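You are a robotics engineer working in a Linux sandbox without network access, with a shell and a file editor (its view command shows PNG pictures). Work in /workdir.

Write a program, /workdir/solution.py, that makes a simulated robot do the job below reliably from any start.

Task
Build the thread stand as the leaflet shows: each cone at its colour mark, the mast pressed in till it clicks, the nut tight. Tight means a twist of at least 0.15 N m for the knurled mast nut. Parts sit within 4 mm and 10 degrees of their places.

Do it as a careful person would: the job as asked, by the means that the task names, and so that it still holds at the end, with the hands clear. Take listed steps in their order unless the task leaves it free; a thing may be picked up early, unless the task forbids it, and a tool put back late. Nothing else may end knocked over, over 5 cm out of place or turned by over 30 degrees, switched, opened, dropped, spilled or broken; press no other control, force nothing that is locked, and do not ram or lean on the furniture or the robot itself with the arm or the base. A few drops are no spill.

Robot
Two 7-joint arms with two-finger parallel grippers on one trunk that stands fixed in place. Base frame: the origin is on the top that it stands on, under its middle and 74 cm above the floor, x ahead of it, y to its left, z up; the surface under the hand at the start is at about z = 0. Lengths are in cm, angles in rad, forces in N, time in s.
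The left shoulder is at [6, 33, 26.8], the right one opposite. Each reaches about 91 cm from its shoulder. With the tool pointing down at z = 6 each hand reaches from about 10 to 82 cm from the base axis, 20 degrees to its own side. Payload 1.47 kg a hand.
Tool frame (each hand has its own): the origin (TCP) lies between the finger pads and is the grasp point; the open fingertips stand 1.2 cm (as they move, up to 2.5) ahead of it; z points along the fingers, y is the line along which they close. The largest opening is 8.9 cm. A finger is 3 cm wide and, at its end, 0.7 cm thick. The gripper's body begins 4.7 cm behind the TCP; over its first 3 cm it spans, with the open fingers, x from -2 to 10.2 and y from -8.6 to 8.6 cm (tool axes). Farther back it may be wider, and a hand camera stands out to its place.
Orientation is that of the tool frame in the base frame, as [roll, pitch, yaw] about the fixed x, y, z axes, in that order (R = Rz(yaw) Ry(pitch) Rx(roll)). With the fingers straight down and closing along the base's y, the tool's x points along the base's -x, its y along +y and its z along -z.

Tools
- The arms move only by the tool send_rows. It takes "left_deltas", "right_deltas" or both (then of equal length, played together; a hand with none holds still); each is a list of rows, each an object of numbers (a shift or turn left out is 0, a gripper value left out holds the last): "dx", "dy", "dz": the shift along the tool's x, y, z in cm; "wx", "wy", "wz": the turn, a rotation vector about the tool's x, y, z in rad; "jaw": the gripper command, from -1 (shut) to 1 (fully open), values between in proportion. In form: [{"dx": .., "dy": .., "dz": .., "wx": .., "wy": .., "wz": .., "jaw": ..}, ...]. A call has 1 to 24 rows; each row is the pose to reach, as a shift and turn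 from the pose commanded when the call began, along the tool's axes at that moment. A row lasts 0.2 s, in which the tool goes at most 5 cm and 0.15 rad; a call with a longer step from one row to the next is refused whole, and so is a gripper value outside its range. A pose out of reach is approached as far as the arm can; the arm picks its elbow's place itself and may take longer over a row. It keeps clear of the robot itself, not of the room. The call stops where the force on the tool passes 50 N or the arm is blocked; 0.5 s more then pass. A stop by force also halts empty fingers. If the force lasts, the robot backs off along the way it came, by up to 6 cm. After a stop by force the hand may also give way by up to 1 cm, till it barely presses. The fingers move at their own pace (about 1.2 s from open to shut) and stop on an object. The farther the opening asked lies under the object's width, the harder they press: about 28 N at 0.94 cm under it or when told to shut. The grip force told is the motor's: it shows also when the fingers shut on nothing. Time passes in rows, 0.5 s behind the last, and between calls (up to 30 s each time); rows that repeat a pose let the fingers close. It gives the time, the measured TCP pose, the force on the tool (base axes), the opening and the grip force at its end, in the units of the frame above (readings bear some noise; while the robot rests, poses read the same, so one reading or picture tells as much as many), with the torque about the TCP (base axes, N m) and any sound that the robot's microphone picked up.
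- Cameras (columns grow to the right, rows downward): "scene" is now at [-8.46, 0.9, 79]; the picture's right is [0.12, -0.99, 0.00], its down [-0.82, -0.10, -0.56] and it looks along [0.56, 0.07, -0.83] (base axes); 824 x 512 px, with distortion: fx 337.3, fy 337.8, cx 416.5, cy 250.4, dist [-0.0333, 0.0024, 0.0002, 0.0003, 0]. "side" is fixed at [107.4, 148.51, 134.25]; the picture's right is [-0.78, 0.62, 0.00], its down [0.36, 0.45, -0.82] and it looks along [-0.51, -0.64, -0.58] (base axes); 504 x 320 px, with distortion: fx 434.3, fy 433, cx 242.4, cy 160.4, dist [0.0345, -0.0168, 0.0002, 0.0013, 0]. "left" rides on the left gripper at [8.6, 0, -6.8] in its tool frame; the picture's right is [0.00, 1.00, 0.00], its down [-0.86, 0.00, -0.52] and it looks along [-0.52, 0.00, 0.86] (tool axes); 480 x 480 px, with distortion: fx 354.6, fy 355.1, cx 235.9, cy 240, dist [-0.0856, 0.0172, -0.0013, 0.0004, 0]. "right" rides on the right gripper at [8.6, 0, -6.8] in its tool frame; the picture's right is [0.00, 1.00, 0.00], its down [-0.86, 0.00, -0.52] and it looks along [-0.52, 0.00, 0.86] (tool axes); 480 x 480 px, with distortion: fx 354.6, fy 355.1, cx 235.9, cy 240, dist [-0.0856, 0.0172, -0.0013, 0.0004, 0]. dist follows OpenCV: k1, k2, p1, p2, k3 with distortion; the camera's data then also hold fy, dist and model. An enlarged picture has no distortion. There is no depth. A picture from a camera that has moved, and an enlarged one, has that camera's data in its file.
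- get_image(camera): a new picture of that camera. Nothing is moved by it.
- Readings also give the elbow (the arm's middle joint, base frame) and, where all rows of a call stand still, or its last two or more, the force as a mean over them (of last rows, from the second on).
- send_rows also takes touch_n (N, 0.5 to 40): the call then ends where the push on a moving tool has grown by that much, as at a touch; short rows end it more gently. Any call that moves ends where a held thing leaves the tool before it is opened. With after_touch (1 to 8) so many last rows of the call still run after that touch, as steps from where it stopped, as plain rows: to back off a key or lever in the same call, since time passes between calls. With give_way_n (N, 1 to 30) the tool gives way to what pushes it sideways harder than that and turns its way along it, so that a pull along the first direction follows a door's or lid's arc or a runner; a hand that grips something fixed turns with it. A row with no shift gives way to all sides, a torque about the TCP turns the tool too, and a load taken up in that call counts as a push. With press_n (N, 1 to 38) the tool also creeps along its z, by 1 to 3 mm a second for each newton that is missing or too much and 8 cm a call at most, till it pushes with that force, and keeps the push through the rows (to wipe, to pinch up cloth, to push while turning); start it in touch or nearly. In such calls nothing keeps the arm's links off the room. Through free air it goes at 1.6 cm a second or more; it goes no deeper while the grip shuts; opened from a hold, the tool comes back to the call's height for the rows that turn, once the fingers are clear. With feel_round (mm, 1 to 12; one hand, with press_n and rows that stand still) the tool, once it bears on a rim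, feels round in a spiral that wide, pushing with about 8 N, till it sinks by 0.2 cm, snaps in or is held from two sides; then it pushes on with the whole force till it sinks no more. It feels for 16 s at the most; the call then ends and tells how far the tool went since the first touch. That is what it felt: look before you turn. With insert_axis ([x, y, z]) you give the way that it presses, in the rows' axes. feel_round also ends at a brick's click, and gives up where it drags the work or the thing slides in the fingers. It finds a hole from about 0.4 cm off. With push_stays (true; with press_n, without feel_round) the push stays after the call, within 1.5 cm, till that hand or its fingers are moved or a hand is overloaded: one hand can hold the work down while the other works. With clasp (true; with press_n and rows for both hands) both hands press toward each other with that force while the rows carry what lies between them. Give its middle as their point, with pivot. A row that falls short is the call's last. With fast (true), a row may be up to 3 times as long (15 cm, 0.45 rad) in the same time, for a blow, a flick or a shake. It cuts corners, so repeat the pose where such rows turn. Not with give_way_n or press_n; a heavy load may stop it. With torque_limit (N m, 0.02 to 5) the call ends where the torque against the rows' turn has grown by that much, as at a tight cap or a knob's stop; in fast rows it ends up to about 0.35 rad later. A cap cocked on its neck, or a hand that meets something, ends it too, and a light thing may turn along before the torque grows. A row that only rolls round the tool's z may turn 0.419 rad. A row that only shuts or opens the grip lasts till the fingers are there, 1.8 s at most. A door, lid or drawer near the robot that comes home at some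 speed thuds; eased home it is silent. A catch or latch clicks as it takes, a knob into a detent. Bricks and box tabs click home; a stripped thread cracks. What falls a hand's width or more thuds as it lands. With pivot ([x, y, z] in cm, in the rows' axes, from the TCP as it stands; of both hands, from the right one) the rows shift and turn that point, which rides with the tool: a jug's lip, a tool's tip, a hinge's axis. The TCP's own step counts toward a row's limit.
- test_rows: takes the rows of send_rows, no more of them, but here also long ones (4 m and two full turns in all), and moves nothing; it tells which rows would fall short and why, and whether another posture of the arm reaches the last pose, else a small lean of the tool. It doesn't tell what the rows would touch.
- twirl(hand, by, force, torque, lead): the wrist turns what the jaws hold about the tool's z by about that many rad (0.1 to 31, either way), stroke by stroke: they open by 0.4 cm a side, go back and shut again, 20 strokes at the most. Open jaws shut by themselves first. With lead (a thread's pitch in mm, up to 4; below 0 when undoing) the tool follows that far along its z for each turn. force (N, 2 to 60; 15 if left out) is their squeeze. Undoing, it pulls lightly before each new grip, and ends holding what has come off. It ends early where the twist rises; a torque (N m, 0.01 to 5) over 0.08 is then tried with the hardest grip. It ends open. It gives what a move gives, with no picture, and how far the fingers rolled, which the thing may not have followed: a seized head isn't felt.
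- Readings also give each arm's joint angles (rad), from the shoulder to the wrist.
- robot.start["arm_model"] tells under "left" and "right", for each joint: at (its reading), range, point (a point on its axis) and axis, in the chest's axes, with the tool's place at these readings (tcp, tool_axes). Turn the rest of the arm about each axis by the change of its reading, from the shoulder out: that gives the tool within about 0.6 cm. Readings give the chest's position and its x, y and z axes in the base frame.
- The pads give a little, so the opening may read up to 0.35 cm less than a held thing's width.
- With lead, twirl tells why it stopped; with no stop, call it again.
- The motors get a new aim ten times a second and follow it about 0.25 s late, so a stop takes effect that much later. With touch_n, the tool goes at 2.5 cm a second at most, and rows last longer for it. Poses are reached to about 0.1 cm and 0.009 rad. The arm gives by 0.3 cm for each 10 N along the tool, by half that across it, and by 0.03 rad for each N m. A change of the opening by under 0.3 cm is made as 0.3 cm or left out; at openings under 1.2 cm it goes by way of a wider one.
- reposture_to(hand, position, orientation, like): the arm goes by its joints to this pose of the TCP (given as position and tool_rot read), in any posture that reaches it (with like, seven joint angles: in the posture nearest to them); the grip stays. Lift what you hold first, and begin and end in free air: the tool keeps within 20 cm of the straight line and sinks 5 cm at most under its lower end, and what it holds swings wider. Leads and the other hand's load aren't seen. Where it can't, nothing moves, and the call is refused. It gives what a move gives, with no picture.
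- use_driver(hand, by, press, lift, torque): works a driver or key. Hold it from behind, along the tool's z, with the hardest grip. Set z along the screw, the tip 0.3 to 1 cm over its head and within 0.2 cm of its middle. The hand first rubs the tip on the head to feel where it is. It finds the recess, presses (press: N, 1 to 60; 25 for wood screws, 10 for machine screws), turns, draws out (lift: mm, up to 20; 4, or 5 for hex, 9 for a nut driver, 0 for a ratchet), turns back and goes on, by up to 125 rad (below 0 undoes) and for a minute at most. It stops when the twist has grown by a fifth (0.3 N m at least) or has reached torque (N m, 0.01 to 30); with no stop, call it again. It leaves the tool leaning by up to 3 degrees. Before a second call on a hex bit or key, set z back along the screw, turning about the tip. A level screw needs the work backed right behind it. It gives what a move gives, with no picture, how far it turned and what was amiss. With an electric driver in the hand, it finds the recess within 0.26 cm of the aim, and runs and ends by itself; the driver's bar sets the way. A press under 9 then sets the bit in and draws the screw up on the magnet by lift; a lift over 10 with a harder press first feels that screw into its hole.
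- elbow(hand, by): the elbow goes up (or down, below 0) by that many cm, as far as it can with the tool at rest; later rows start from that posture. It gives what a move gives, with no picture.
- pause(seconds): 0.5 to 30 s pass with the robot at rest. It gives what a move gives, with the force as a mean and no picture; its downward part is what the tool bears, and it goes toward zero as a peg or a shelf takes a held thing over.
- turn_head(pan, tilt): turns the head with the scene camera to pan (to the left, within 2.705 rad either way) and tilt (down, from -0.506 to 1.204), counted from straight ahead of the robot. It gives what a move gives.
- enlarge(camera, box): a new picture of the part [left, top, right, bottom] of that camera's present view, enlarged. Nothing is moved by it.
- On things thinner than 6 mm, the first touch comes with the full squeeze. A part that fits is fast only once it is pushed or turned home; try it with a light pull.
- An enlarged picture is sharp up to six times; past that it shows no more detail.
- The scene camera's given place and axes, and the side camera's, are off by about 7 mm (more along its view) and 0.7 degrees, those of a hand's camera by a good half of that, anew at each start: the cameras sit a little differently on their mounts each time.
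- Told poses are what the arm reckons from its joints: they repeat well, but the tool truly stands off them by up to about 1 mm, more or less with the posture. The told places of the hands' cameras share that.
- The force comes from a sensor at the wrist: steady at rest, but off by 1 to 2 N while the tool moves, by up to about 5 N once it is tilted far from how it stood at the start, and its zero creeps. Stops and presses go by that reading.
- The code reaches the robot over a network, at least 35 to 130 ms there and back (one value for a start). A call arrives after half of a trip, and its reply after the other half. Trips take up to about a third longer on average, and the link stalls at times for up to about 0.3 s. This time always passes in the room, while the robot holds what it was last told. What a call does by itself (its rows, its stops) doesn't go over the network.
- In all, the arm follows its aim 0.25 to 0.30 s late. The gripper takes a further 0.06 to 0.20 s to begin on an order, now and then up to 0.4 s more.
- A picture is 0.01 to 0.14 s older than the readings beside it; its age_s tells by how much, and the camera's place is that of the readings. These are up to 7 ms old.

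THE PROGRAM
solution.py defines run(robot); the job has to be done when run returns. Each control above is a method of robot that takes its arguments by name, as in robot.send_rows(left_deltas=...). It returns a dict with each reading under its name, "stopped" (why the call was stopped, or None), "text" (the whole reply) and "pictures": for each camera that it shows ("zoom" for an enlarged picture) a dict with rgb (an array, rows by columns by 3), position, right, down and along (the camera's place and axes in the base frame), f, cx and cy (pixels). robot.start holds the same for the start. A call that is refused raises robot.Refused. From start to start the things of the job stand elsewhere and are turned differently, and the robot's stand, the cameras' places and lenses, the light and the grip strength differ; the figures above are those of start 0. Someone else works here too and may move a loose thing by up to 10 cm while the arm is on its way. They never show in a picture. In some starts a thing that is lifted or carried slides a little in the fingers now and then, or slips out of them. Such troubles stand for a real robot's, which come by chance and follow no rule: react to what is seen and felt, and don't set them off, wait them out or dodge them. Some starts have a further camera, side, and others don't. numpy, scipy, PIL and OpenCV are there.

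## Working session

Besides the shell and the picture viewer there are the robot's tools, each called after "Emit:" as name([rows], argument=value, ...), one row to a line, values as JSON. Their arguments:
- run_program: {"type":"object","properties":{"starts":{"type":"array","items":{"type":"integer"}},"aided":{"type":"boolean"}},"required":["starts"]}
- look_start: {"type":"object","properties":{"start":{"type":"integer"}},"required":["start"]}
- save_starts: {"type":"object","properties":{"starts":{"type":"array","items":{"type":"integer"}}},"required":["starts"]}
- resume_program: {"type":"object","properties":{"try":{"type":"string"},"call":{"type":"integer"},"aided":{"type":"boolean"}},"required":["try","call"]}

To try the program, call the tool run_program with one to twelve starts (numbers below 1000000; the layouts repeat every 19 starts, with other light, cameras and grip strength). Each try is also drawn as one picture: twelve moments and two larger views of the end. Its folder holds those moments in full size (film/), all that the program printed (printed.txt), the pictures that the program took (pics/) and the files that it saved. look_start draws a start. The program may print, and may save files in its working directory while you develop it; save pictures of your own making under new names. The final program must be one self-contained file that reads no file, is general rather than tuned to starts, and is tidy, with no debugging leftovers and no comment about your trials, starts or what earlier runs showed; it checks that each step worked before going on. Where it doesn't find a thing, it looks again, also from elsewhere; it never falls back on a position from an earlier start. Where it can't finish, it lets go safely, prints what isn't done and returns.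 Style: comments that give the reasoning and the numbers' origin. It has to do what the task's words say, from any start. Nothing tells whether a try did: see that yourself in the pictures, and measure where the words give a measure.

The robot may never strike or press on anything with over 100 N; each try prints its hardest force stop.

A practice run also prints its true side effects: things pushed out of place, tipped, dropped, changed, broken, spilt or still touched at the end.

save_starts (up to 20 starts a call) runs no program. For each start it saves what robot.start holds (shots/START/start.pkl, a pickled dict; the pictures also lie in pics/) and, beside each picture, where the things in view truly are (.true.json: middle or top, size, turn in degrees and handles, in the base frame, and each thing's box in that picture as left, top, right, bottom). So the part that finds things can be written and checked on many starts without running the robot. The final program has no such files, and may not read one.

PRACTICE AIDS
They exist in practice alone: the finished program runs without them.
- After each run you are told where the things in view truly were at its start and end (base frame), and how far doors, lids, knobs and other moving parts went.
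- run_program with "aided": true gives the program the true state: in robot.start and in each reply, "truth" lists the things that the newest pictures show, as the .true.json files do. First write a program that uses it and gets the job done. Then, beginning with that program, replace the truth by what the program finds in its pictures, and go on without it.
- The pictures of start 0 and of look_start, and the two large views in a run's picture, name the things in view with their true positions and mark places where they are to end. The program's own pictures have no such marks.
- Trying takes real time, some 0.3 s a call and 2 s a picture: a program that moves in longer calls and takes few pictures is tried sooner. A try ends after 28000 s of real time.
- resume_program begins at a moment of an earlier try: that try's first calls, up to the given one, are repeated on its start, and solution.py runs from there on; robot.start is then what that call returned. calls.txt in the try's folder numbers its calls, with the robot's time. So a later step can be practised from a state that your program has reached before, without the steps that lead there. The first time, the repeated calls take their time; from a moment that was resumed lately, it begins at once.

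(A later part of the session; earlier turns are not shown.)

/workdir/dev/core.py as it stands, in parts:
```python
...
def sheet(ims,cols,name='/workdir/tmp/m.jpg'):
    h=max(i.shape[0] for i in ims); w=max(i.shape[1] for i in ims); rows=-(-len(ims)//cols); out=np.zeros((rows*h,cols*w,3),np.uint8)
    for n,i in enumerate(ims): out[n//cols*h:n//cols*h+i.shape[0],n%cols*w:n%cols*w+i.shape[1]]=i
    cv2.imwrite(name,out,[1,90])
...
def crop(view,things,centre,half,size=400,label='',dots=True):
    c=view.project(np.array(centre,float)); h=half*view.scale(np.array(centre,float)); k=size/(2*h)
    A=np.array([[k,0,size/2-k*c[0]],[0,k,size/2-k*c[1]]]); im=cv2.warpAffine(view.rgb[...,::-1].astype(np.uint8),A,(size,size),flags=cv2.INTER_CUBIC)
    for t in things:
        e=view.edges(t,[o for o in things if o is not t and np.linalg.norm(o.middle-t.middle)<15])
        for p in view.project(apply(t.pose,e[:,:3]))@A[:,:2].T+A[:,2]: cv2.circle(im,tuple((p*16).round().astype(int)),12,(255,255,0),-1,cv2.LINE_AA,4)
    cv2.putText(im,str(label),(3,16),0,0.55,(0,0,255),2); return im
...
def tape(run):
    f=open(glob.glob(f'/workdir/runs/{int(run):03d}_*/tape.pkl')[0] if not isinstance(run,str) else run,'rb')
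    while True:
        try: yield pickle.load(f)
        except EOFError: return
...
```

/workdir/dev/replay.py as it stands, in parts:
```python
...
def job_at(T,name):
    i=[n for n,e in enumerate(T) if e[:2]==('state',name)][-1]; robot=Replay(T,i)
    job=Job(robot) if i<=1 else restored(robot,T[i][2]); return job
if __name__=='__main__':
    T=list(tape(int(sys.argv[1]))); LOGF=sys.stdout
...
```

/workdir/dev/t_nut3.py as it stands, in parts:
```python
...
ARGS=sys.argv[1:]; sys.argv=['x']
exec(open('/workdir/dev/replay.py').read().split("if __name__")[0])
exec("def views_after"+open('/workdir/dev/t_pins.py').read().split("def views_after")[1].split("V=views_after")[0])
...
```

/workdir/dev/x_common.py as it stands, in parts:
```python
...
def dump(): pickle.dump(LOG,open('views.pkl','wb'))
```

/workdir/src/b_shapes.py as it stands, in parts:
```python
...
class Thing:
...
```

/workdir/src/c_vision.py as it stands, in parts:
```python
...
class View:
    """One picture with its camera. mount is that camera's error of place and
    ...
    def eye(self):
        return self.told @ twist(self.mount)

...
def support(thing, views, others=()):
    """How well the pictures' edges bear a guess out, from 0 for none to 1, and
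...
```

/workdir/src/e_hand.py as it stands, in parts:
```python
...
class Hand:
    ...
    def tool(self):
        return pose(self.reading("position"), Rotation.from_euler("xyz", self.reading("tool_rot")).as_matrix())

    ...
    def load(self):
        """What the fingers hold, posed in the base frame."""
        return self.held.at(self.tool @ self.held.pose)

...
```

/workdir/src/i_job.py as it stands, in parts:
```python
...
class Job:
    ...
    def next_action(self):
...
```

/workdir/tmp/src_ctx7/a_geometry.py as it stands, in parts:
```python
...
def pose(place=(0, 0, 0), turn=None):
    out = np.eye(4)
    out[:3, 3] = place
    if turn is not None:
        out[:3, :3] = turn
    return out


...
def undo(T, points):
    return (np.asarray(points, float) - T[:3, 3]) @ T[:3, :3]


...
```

```bash
cd /workdir && grep -h "^  slide" -A1 runs/029_start116/log.txt runs/029_start120/log.txt | grep -v "^--" | cut -c1-240 | paste - - | awk '{print}' | sed 's/base \[.*scene/ /' | cut -c1-250
```

```text
  slide 0.70 0.72 [ 0.11  0.2  -0.18  0.   -0.   -0.  ]	gauge pin load [-0.04  0.23 -0.37  0.11 -0.39  0.  ]   [-0.39  0.23  1.33] sup [0.83 0.63 0.94 0.22 0.59 0.62 0.95 0.55] [n5]
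  slide 0.58 0.59 [ 0.13 -0.19 -0.55  0.    0.11  0.  ]	gauge pin load [ 0.02 -0.2  -0.23  0.05  0.21  0.  ]   [-0.52  0.19  1.29] sup [0.8  0.62 0.95 0.2  0.39 0.6  0.96 0.35] [n6]
  slide 0.69 0.70 [ 0.71  0.21 -0.28 -0.    0.    0.  ]	gauge pin load [ 0.72  0.17 -0.26  0.06  0.2  -0.  ]   [-0.45  0.34  0.88] sup [0.67 0.65 0.95 0.35 0.73 0.61 0.96 0.64] [n9]
  slide 0.63 0.64 [-0.58 -0.   -0.18 -0.   -0.    0.  ]	gauge pin load [-0.32 -0.01 -0.13  0.04 -0.55 -0.  ]   [-0.73  0.32  1.34] sup [0.79 0.63 0.95 0.3  0.55 0.59 0.93 0.38] [n10]
  slide 0.65 0.64 [-0.16  0.1   0.12 -0.    0.   -0.  ]	gauge pin load [ 0.44  0.07 -0.34  0.14  0.19  0.  ]   [ 0.45  0.16 -0.69] sup [0.74 0.65 0.96 0.47 0.53 0.63 0.96 0.53] [n13]
  slide 0.63 0.63 [ 0.13 -0.18 -0.08 -0.   -0.   -0.  ]	gauge pin load [ 0.01 -0.13 -0.1  -0.03  0.12  0.  ]   [-0.35  0.52  0.51] sup [0.67 0.64 0.95 0.24 0.59 0.63 0.95 0.57] [n14]
  slide 0.52 0.59 [  1.09   0.29 -10.69  -0.     4.47  -0.  ]	gauge pin load [  1.57  -0.05 -10.68  -0.25   3.91  -0.02]   [-0.15 -0.27  0.79] sup [0.92 0.26 0.98 0.2  0.38 0.37 0.97 0.27] [n17]
  slide 0.30 0.56 [-1.39 -0.12 12.21  0.11 -0.11  0.  ]	gauge pin load [-1.99  0.2  12.81  0.2  -0.32  0.  ]   [ 0.86  0.08 -0.11] sup [0.68 0.52 0.98 0.19 0.35 0.48 0.95 0.43] [n18]
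  slide 0.67 0.70 [ 0.14  0.11 -0.82  0.    0.   -0.  ]	gauge saucer load [ 0.08  0.05 -0.32 -0.04 -0.29  0.  ]   [-0.48  0.25  1.84] sup [0.79 0.96 0.92 0.13 0.79 0.37 0.6  0.71 0.94 0.38 0.73 0.82] [n21]
  slide 0.74 0.76 [-0.18 -0.01 -0.35 -0.   -0.   -0.  ]	gauge saucer load [-0.33 -0.05  0.1   0.19 -0.25  0.  ]   [0.   0.52 1.15] sup [0.74 0.95 0.96 0.18 0.78 0.81 0.78 0.86 0.93 0.43 0.76 0.82] [n24]
  slide 0.65 0.69 [ 0.14  0.39 -0.58 -0.   -0.    0.  ]	gauge saucer load [ 0.23  0.37 -0.44 -0.08 -0.43 -0.  ]   [0.78 0.41 0.38] sup [0.8  0.95 0.95 0.18 0.7  0.35 0.59 0.89 0.96 0.46 0.74 0.82] [n27]
  slide 0.71 0.73 [ 0.16  0.08  0.26 -0.    0.    0.  ]	gauge saucer load [ 0.1   0.02  0.48 -0.23 -0.18 -0.02]   [-0.52  0.41  1.13] sup [0.8  0.97 0.96 0.14 0.66 0.31 0.66 0.73 0.97 0.25 0.58 0.78] [n30]
  slide 0.81 0.85 [ 0.49 -0.   -0.58  0.   -0.    0.  ]	gauge holder load [ 0.14 -0.03 -0.2  -0.    0.02 -0.  ]   [-0.45  0.42  1.68] sup [0.83 0.76 0.95 0.12 0.71 0.81 0.83 0.71 0.91 0.35 0.61 0.81] [n33]
  slide 0.75 0.80 [ 0.03 -0.1  -0.78  0.    0.   -0.  ]	gauge holder load [ 0.09 -0.17 -0.72 -0.09 -0.08  0.  ]   [-0.66  0.43  1.92] sup [0.77 0.74 0.95 0.17 0.68 0.81 0.83 0.72 0.95 0.41 0.62 0.81] [n36]
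  slide 0.76 0.88 [ 1.3   0.   -1.32 -0.   -0.   -0.  ]	gauge holder load [ 0.62 -0.02 -0.65  0.09  0.41  0.08]   [ 0.97 -0.44  0.25] sup [0.93 0.79 0.95 0.08 0.69 0.68 0.83 0.8  0.94 0.43 0.62 0.81] [n39]
  slide 0.86 0.85 [-0.13  0.14  0.25 -0.11 -0.    0.  ]	gauge holder load [-0.1  -0.09  0.01 -0.46  0.2  -0.45]   [0.18 0.19 1.6 ] sup [0.9  0.82 0.   0.   0.67 0.64 0.85 0.71 0.97 0.24 0.56 0.78] [n42]
  slide 0.72 0.74 [ 0.03 -0.1  -0.28 -0.   -0.   -0.  ]	gauge red load [-0.15 -0.18 -0.12  0.09  0.23  0.  ]   [-0.37  0.06  2.51] sup [0.81 0.95 0.93 0.11 0.73 0.18 0.65 0.75 0.96 0.28 0.59 0.33] [n45]
  slide 0.15 0.82 [-1.74 -0.01 -8.2   0.05 13.75 -0.04]	gauge yellow load [-1.75  0.35 -8.64  0.64 12.56  0.32]   [ 0.06 -0.03  1.53] sup [ 0.83  0.97  0.93  0.13 -0.4   0.04  0.85  0.92  0.96  0.44  0.72  0.53] [n48]
  slide 0.80 0.81 [ 0.02  0.1  -0.28  0.    0.   -0.  ]	gauge teal load [-0.07  0.02 -0.17  0.11 -0.02  0.  ]   [-0.49 -0.23  2.28] sup [0.82 0.93 0.91 0.13 0.78 0.18 0.82 0.88 0.97 0.23 0.66 0.53] [n51]
  slide 0.78 0.82 [ 0.33 -0.1  -0.68  0.    0.   -0.  ]	gauge pink load [ 0.31 -0.17 -0.56  0.16  0.12 -0.  ]   [-0.38 -0.15  1.6 ] sup [0.83 0.95 0.97 0.13 0.79 0.16 0.81 0.9  0.97 0.19 0.58 0.58] [n54]
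  slide 0.72 0.73 [-0.58  0.    0.62  0.    0.    0.  ]	gauge mast load [-1.35 -0.09  1.48 -0.27  0.07 -0.13]   [1.16 0.03 0.94] sup [0.73 1.   0.   0.   0.77 0.86 0.96 0.28] [n57]
  slide 0.76 0.79 [ 0.09  0.12  0.37  0.    0.   -0.  ]	gauge mast load [ 0.05  0.1   0.36  0.09 -0.07  0.05]   [0.96 0.15 0.76] sup [0.81 0.94 0.   0.   0.75 0.76 0.95 0.29] [n58]
  slide 0.75 0.80 [ 0.05 -0.5  -0.28  0.    0.   -0.11]	gauge guide load [-0.15 -0.6   0.1   0.06 -0.12 -0.02]   [ 0.59 -0.07  1.43] sup [0.78 0.58 0.94 0.08 0.59 0.71 0.82 0.58 0.91 0.09 0.72 0.79] [n62]
  slide 0.61 0.63 [-0.15  0.    0.42 -0.    0.    0.  ]	gauge nut load [ 0.32 -0.09 -0.46  0.26 -0.92  0.  ]   [ 0.05 -0.17  0.01] sup [0.61 0.67 0.97 0.26 0.5  0.17 0.63 0.7  0.94 0.28 0.48 0.14] [n65]
  slide 0.68 0.69 [ 0.01 -1.    0.22 -0.11  0.   -0.  ]	gauge pin load [-0.39 -0.98  0.36 -0.15 -0.08 -0.  ]   [-0.69 -0.12  1.51] sup [0.81 0.64 0.96 0.2  0.63 0.62 0.92 0.95] [n5]
  slide 0.52 0.59 [ 2.32 -0.14 -1.06 -0.    4.58 -0.  ]	gauge pin load [ 0.1  -0.12 -0.2   0.03  0.13  0.  ]   [-0.85 -0.08  2.43] sup [0.77 0.63 0.95 0.19 0.31 0.61 0.88 0.7 ] [n6]
  slide 0.54 0.76 [-0.89  0.44 -1.35 -0.    0.06  0.  ]	gauge pin load [-0.98  0.49 -0.95  0.04 -0.19  0.  ]   [-0.29  0.09  1.03] sup [0.82 0.53 0.95 0.47 0.69 0.61 0.93 0.89] [n9]
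  slide 0.58 0.63 [ 3.31  0.04 -2.9  -0.11 -2.29 -0.  ]	gauge pin load [-0.03  0.02 -0.05 -0.16 -0.01 -0.  ]   [-0.56 -0.08  1.13] sup [0.79 0.62 0.94 0.34 0.38 0.6  0.9  0.84] [n10]
  slide 0.60 0.64 [ 0.36  0.19 -0.25 -0.   -0.11 -0.  ]	gauge pin load [-0.05  0.25 -0.02 -0.02 -0.42 -0.  ]   [0.25 0.43 0.61] sup [0.78 0.63 0.93 0.7  0.39 0.6  0.93 0.66] [n13]
  slide 0.58 0.56 [ 0.11 -0.2  -0.35 -0.    0.   -0.  ]	gauge pin load [-0.08 -0.2  -0.18 -0.02  0.04 -0.  ]   [-0.15  0.06  0.85] sup [0.71 0.62 0.92 0.39 0.42 0.59 0.91 0.7 ] [n14]
  slide 0.61 0.62 [-0.16  0.2  -0.28 -0.   -0.    0.11]	gauge pin load [-0.47  0.24 -0.32 -0.05 -0.24  0.11]   [ 0.66  0.16 -0.24] sup [0.76 0.59 0.92 0.68 0.44 0.65 0.93 0.39] [n17]
  slide 0.61 0.63 [ 0.62  0.1  -0.48 -0.   -0.    0.11]	gauge pin load [ 0.01  0.06 -0.19 -0.05  0.01 -0.  ]   [0.15 0.05 0.33] sup [0.78 0.62 0.93 0.48 0.39 0.63 0.92 0.63] [n18]
  slide 0.73 0.76 [ 0.04  0.1  -0.55  0.    0.   -0.  ]	gauge saucer load [-0.23  0.12  0.04 -0.1  -0.17  0.  ]   [-0.61 -0.03  1.89] sup [0.82 0.93 0.95 0.1  0.81 0.79 0.72 0.84 0.89 0.83 0.65 0.82] [n21]
  slide 0.74 0.74 [-0.27 -0.1  -0.15 -0.   -0.   -0.  ]	gauge saucer load [-0.2  -0.08  0.19 -0.15  0.19 -0.  ]   [-0.16 -0.02  1.08] sup [0.76 0.94 0.94 0.18 0.83 0.77 0.73 0.83 0.9  0.7  0.74 0.82] [n24]
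  slide 0.76 0.76 [ 0.12  0.01 -0.18 -0.    0.   -0.  ]	gauge saucer load [-0.1  -0.05  0.27 -0.53 -0.39 -0.  ]   [0.28 0.11 0.63] sup [0.78 0.96 0.93 0.31 0.81 0.77 0.73 0.86 0.9  0.58 0.6  0.82] [n30]
  slide 0.73 0.74 [-0.36 -0.   -0.16  0.    0.   -0.  ]	gauge saucer load [-0.6   0.03  0.32 -0.12  0.04 -0.01]   [0.77 0.02 0.76] sup [0.8  0.95 0.95 0.13 0.74 0.35 0.69 0.89 0.91 0.35 0.47 0.82] [n33]
  slide 0.82 0.86 [ 0.49 -0.   -0.28  0.    0.   -0.  ]	gauge holder load [-0.09  0.01 -0.03 -0.35 -0.13 -0.  ]   [-0.96  0.02  2.02] sup [0.81 0.78 0.97 0.06 0.69 0.81 0.89 0.74 0.85 0.65 0.67 0.81] [n36]
  slide 0.82 0.86 [ 0.18  0.18  0.38  0.   -0.    0.  ]	gauge holder load [-0.58  0.3   0.9   0.3   0.39 -0.01]   [-0.44  0.12  1.37] sup [0.85 0.88 0.94 0.09 0.74 0.82 0.86 0.71 0.9  0.62 0.68 0.81] [n39]
  slide 0.76 0.77 [ 0.02  0.   -0.28 -0.   -0.    0.  ]	gauge holder load [-0.15  0.05 -0.28  0.05  0.47  0.06]   [ 0.46 -0.16  0.19] sup [0.87 0.79 0.98 0.03 0.67 0.66 0.63 0.62 0.   0.   0.   0.  ] [n42]
  slide 0.83 0.88 [ 0.39  0.09 -1.18 -0.   -0.    0.  ]	gauge holder load [-0.07  0.28 -0.41  0.22  0.1   0.26]   [0.25 0.01 0.56] sup [0.88 0.82 0.96 0.   0.65 0.58 0.86 0.76 0.89 0.35 0.43 0.81] [n45]
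  slide 0.77 0.77 [ 0.32  0.   -0.28 -0.    0.    0.  ]	gauge red load [-0.11  0.06  0.21  0.01  0.35  0.  ]   [-0.96 -0.3   2.47] sup [0.82 0.92 0.97 0.06 0.79 0.16 0.71 0.78 0.87 0.61 0.65 0.4 ] [n48]
  slide 0.81 0.81 [ 0.28 -0.2  -0.18  0.    0.   -0.  ]	gauge yellow load [ 0.08 -0.11  0.09  0.09  0.13  0.  ]   [-0.73 -0.36  1.3 ] sup [0.84 0.94 0.95 0.16 0.66 0.16 0.79 0.81 0.89 0.53 0.72 0.42] [n51]
  slide 0.74 0.83 [ 0.62  0.    0.79 -0.    0.    0.  ]	gauge teal load [-0.04  0.06  1.29 -0.1   0.11  0.  ]   [-0.05  0.    0.62] sup [0.82 0.95 0.91 0.36 0.91 0.14 0.83 0.88 0.85 0.37 0.59 0.54] [n54]
  slide 0.78 0.81 [-0.28 -0.   -0.38  0.   -0.    0.  ]	gauge pink load [ 0.09  0.01 -0.46 -0.21  0.28  0.  ]   [-0.28 -0.05  0.83] sup [0.8  0.93 0.88 0.28 0.74 0.18 0.81 0.88 0.91 0.16 0.47 0.59] [n57]
  slide 0.74 0.74 [-0.49 -0.    0.27  0.   -0.   -0.  ]	gauge mast load [-0.17 -0.08  0.27 -0.26  0.17  0.21]   [-0.86 -0.01  0.93] sup [0.8  0.86 0.89 0.24 0.69 0.87 0.83 0.37] [n60]
  slide 0.68 0.70 [-0.59 -0.27  0.4   0.11 -0.   -0.  ]	gauge mast load [-0.08 -0.23 -0.06 -0.02  0.12 -0.  ]   [ 0.18 -0.06  0.62] sup [0.81 0.85 0.9  0.16 0.61 0.87 0.8  0.25] [n61]
  slide 0.79 0.79 [-0.01 -0.14 -0.18  0.    0.   -0.  ]	gauge guide load [-0.12  0.07  0.16 -0.38  0.07 -0.14]   [-0.59 -0.01  1.24] sup [0.79 0.59 0.98 0.05 0.58 0.54 0.79 0.62 0.83 0.26 0.7  0.87] [n65]
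  slide 0.35 0.70 [11.71  0.11 -9.54  0.   18.22  0.  ]	gauge nut load [ 12.16   0.16 -10.03   1.06  18.3    0.39]   [-0.34 -0.08  0.14] sup [0.71 1.   0.99 0.09 0.   0.   0.   0.   0.76 0.19 0.68 0.12] [n68]
  slide 0.56 0.55 [-12.08  -0.03  14.26  -0.11   4.58   0.  ]	gauge nut load [ 0.03 -0.08  0.32  0.6   0.38  0.12]   [-0.21 -0.51  0.32] sup [ 0.65  1.    0.94  0.13 -0.17  0.07 -0.25  0.18  0.82  0.28  0.78  0.36] [n70]
  slide 0.64 0.61 [-11.35  -0.03  13.6    0.     4.58  -0.  ]	gauge nut load [-0.08 -0.09 -0.14  0.53 -0.31  0.1 ]   [ 0.13 -0.13  0.23] sup [ 0.66  1.    0.95  0.13  0.38  0.07 -0.37  0.04  0.83  0.27  0.81  0.36] [n72]
  slide 0.13 0.67 [ -8.2   -0.06  12.51   0.   -16.04  -0.  ]	gauge nut load [ -8.02  -0.61  12.56   0.29 -12.3   -0.06]   [-0.09 -0.06  0.17] sup [0.66 0.92 0.95 0.09 0.   0.   0.   0.   0.83 0.28 0.79 0.37] [n77]
  slide 0.16 0.55 [ 1.18 -0.06 -4.27  0.   -9.17  0.  ]	gauge nut load [ 1.14 -0.18 -4.36 -0.04 -8.92 -0.04]   [-0.11  0.19  0.66] sup [0.49 0.82 0.98 0.09 0.   0.   0.61 0.53 0.84 0.27 0.81 0.36] [n86]
```

```bash
cd /workdir && cat dev/core.py && cat > dev/t_gn.py <<'EOF'
# collects the inputs of all gauge calls of the given kinds from tapes -> tmp/gauges.pkl
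import sys,glob
exec(open('/workdir/dev/replay.py').read().split("if __name__")[0])
out=[]
for path in sorted(glob.glob('/workdir/runs/0[12]*/tape.pkl')):
    if int(path.split('/')[3][:3])<19: continue
    T=list(tape(path)); names=[e[1] for e in T if e[0]=='state' and e[1][:3] in sys.argv[1:]]
    print(path,names)
    for name in names:
        try: job=job_at(T,name)
        except Exception as e: print('skip',name,repr(e)); continue
        def fake(hand,views,others):
            out.append((path,name,hand.load.kind,hand.load.pose.copy(),hand.tool.copy(),views,[(t.kind,t.pose) for t in others])); print('  got',name,hand.load.kind); raise End
        find_slide=fake
        try: job.next_action()()
        except End: pass
        except Trouble as t: print('TROUBLE',t)
def flat(v): return dict(rgb=v.rgb.astype(np.uint8),told=v.told,focal=v.focal,centre=v.centre,dist=v.dist,mount=v.mount.copy(),balls=v.balls,blockers=[(t.kind,t.pose) for t in v.blockers])
pickle.dump([(p,n,k,l,t,[flat(v) for v in vs],o) for p,n,k,l,t,vs,o in out],open('/workdir/tmp/gauges.pkl','wb'))
EOF
OMP_NUM_THREADS=1 python3 dev/t_gn.py 19f
```

```text
import glob,pickle,time,json,sys,os
for _f in sorted(glob.glob('/workdir/src/*.py')): exec(compile(open(_f).read(),_f,'exec'))
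np.set_printoptions(precision=2,suppress=True,linewidth=170)
def overlay(view,things,k=1.0,label='',dots=True):
    im=cv2.resize(view.rgb[...,::-1].astype(np.uint8),None,fx=k,fy=k,interpolation=cv2.INTER_CUBIC if k>1 else cv2.INTER_AREA)
    for t in things:
        e=view.edges(t,[o for o in things if o is not t and np.linalg.norm(o.middle-t.middle)<15])
        for p in (view.project(apply(t.pose,e[:,:3]))+.5)*k-.5: cv2.circle(im,tuple((p*16).round().astype(int)),10,(255,255,0),-1,cv2.LINE_AA,4)
    cv2.putText(im,str(label),(3,16),0,0.55,(0,0,255),2); return im
def sheet(ims,cols,name='/workdir/tmp/m.jpg'):
    h=max(i.shape[0] for i in ims); w=max(i.shape[1] for i in ims); rows=-(-len(ims)//cols); out=np.zeros((rows*h,cols*w,3),np.uint8)
    for n,i in enumerate(ims): out[n//cols*h:n//cols*h+i.shape[0],n%cols*w:n%cols*w+i.shape[1]]=i
    cv2.imwrite(name,out,[1,90])
def start(st): return pickle.load(open(f'/workdir/shots/{st}/start.pkl','rb'))
def truth(st): return json.load(open(f'/workdir/shots/{st%19}/pics/000_scene.true.json'))['things']
class FakeRobot:
    """kinematic stand-in for planning tests"""
    class Refused(Exception): pass
    def __init__(s,st): s.start=start(st); s.state=dict(s.start); s.n=0
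    def reposture_to(s,hand,position,orientation,like):
        s.n+=1; s.state=dict(s.state); s.state.update({hand+'_position':position,hand+'_tool_rot':orientation,hand+'_joint angles':like,'stopped':None}); return s.state
    def pause(s,seconds): return s.state
def find_leaflet_dev(view):
    c=[slide(Thing('leaflet', pose((27,0,.3), spin(2,yaw)@spin(2,np.pi/2)@spin(0,-0.53))),view,9) for yaw in np.arange(-.24,.241,.02)]
    t=max(c,key=lambda t:support(t,[view])[0]); return refine(t,[view],[1,1,0,0,0,.03],reaches=(.6,.4,.3))
def rundir(run,st): return f'/workdir/runs/{run:03d}_start{st}'
def load_views(run,st):
    log=pickle.load(open(rundir(run,st)+'/views.pkl','rb')); mounts={c:np.zeros(6) for c in ('scene','left','right')}; out=[]
    for e in log:
        p=dict(e['picture']); p['rgb']=cv2.imdecode(p['rgb'],1)
        v=View(p,mounts[e['camera']],[],e['balls']); v.camera,v.tag,v.last=e['camera'],e['tag'],e['last']; out.append(v)
    return out,mounts
def tool_of(v,name=None):
    n=name or v.camera; return pose(v.last[n+'_position'],Rotation.from_euler('xyz',v.last[n+'_tool_rot']).as_matrix())
def survey_run(st): return 7 if st in (0,9) else 8 if st<=10 else 9
NOM=pose((8.65,0,-6.73),spin(1,-np.arcsin(.5164))@spin(2,np.pi/2))
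def survey_views(st):
    V,M=load_views(survey_run(st),st)
    for v in V:
        if v.camera!='scene': v.told[:3,3]=tool_of(v)[:3,3]+v.told[:3,:3]@NOM[:3,:3].T@NOM[:3,3]
    return V,M
def crop(view,things,centre,half,size=400,label='',dots=True):
    c=view.project(np.array(centre,float)); h=half*view.scale(np.array(centre,float)); k=size/(2*h)
    A=np.array([[k,0,size/2-k*c[0]],[0,k,size/2-k*c[1]]]); im=cv2.warpAffine(view.rgb[...,::-1].astype(np.uint8),A,(size,size),flags=cv2.INTER_CUBIC)
    for t in things:
        e=view.edges(t,[o for o in things if o is not t and np.linalg.norm(o.middle-t.middle)<15])
        for p in view.project(apply(t.pose,e[:,:3]))@A[:,:2].T+A[:,2]: cv2.circle(im,tuple((p*16).round().astype(int)),12,(255,255,0),-1,cv2.LINE_AA,4)
    cv2.putText(im,str(label),(3,16),0,0.55,(0,0,255),2); return im
KIND={'thread stand base':'base','spool pin':'pin','white cone saucer':'saucer','black cone holder':'holder','red thread cone':'red','yellow thread cone':'yellow','teal thread cone':'teal'}
def calibrated(st):
    V,M=survey_views(st); c=pickle.load(open('/workdir/dev/cal.pkl','rb'))[st]
    for k in M: M[k][:]=c['M'][k]
    return V,[Thing(k,p) for k,p in c['things']]
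def found(st):
    V,M=survey_views(st); c=pickle.load(open(f'/workdir/tmp/found{st}.pkl','rb'))
    for k in M: M[k][:]=c['M'][k]
    T=[Thing(k,p) for k,p in c['things']]
    for v in V: v.blockers=[T[0]]
    return V,M,T
def tape(run):
    f=open(glob.glob(f'/workdir/runs/{int(run):03d}_*/tape.pkl')[0] if not isinstance(run,str) else run,'rb')
    while True:
        try: yield pickle.load(f)
        except EOFError: return
def note(*a,draw=None): pass
/workdir/runs/019_start31/tape.pkl ['19f1']
  got 19f1 nut
/workdir/runs/020_start31/tape.pkl []
/workdir/runs/021_start37/tape.pkl ['19f1']
  got 19f1 nut
/workdir/runs/022_start28/tape.pkl ['19f1']
  got 19f1 nut
/workdir/runs/023_start40/tape.pkl []
/workdir/runs/024_start43/tape.pkl []
/workdir/runs/025_start43/tape.pkl []
/workdir/runs/026_start36/tape.pkl []
/workdir/runs/027_start36/tape.pkl []
/workdir/runs/028_start13/tape.pkl []
/workdir/runs/029_start116/tape.pkl ['19f1']
  got 19f1 nut
/workdir/runs/029_start120/tape.pkl ['19f1', '19f2', '19f3', '19f4', '19f5', '19f6', '19f7']
  got 19f1 nut
  got 19f2 nut
  got 19f3 nut
TROUBLE the part had to be set down for a new grasp
  got 19f5 nut
TROUBLE the nut slipped out of the right hand
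  got 19f7 nut
```

```bash
cd /workdir && cat > dev/t_gn2.py <<'EOF'
exec(open('/workdir/dev/core.py').read())
def unflat(d):
    v=View.__new__(View); vars(v).update(d); v.rgb=d['rgb'].astype(np.float32); v.blockers=[Thing(k,p) for k,p in d['blockers']]; v.fields,v.tints,v.liked={},None,(None,None); return v
def gauges(path='/workdir/tmp/gauges.pkl'):
    return [(p.split('/')[3][4:]+' '+n,Thing(k,l),t,[unflat(v) for v in vs],[Thing(*x) for x in o]) for p,n,k,l,t,vs,o in pickle.load(open(path,'rb'))]
if __name__=='__main__':
    ims=[]
    for name,load,tool,views,others in gauges():
        if name[-2:] in('f2','f3'): continue
        print(name,[support(load,[v],others) for v in views],undo(load.pose,views[0].eye[:3,3]))
        ims.append(crop(views[0],[load],load.middle,2.0,500,name))
    sheet(ims,4)
EOF
OMP_NUM_THREADS=1 python3 dev/t_gn2.py
```

```text
start31 19f1 [(0.738288702658234, 0.7619047619047619), (0.6511823244785485, 0.7692307692307693)] [-10.44  -0.15  -5.  ]
start37 19f1 [(0.5244661114546799, 0.9393939393939394), (0.49622583879617754, 0.44565217391304346)] [ 0.82 -0.03 12.59]
start28 19f1 [(0.47286952357993983, 0.7241379310344828), (0.558089677179016, 0.6923076923076923)] [-8.13  0.23  9.61]
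start116 19f1 [(0.6046960068637643, 0.7011494252873564), (0.6264719544039177, 0.7)] [-8.75 -0.13 10.04]
start120 19f1 [(0.4025496530533852, 0.8617021276595744), (0.0, 0.0)] [ 3.94  0.27 12.84]
start120 19f5 [(0.2036712022068881, 0.941747572815534), (0.35228732668305024, 0.05434782608695652)] [ 0.71  0.27 13.47]
start120 19f7 [(0.01412106082459955, 0.84375), (0.4367661894629009, 0.5217391304347826)] [ 3.61  0.27 12.89]
```

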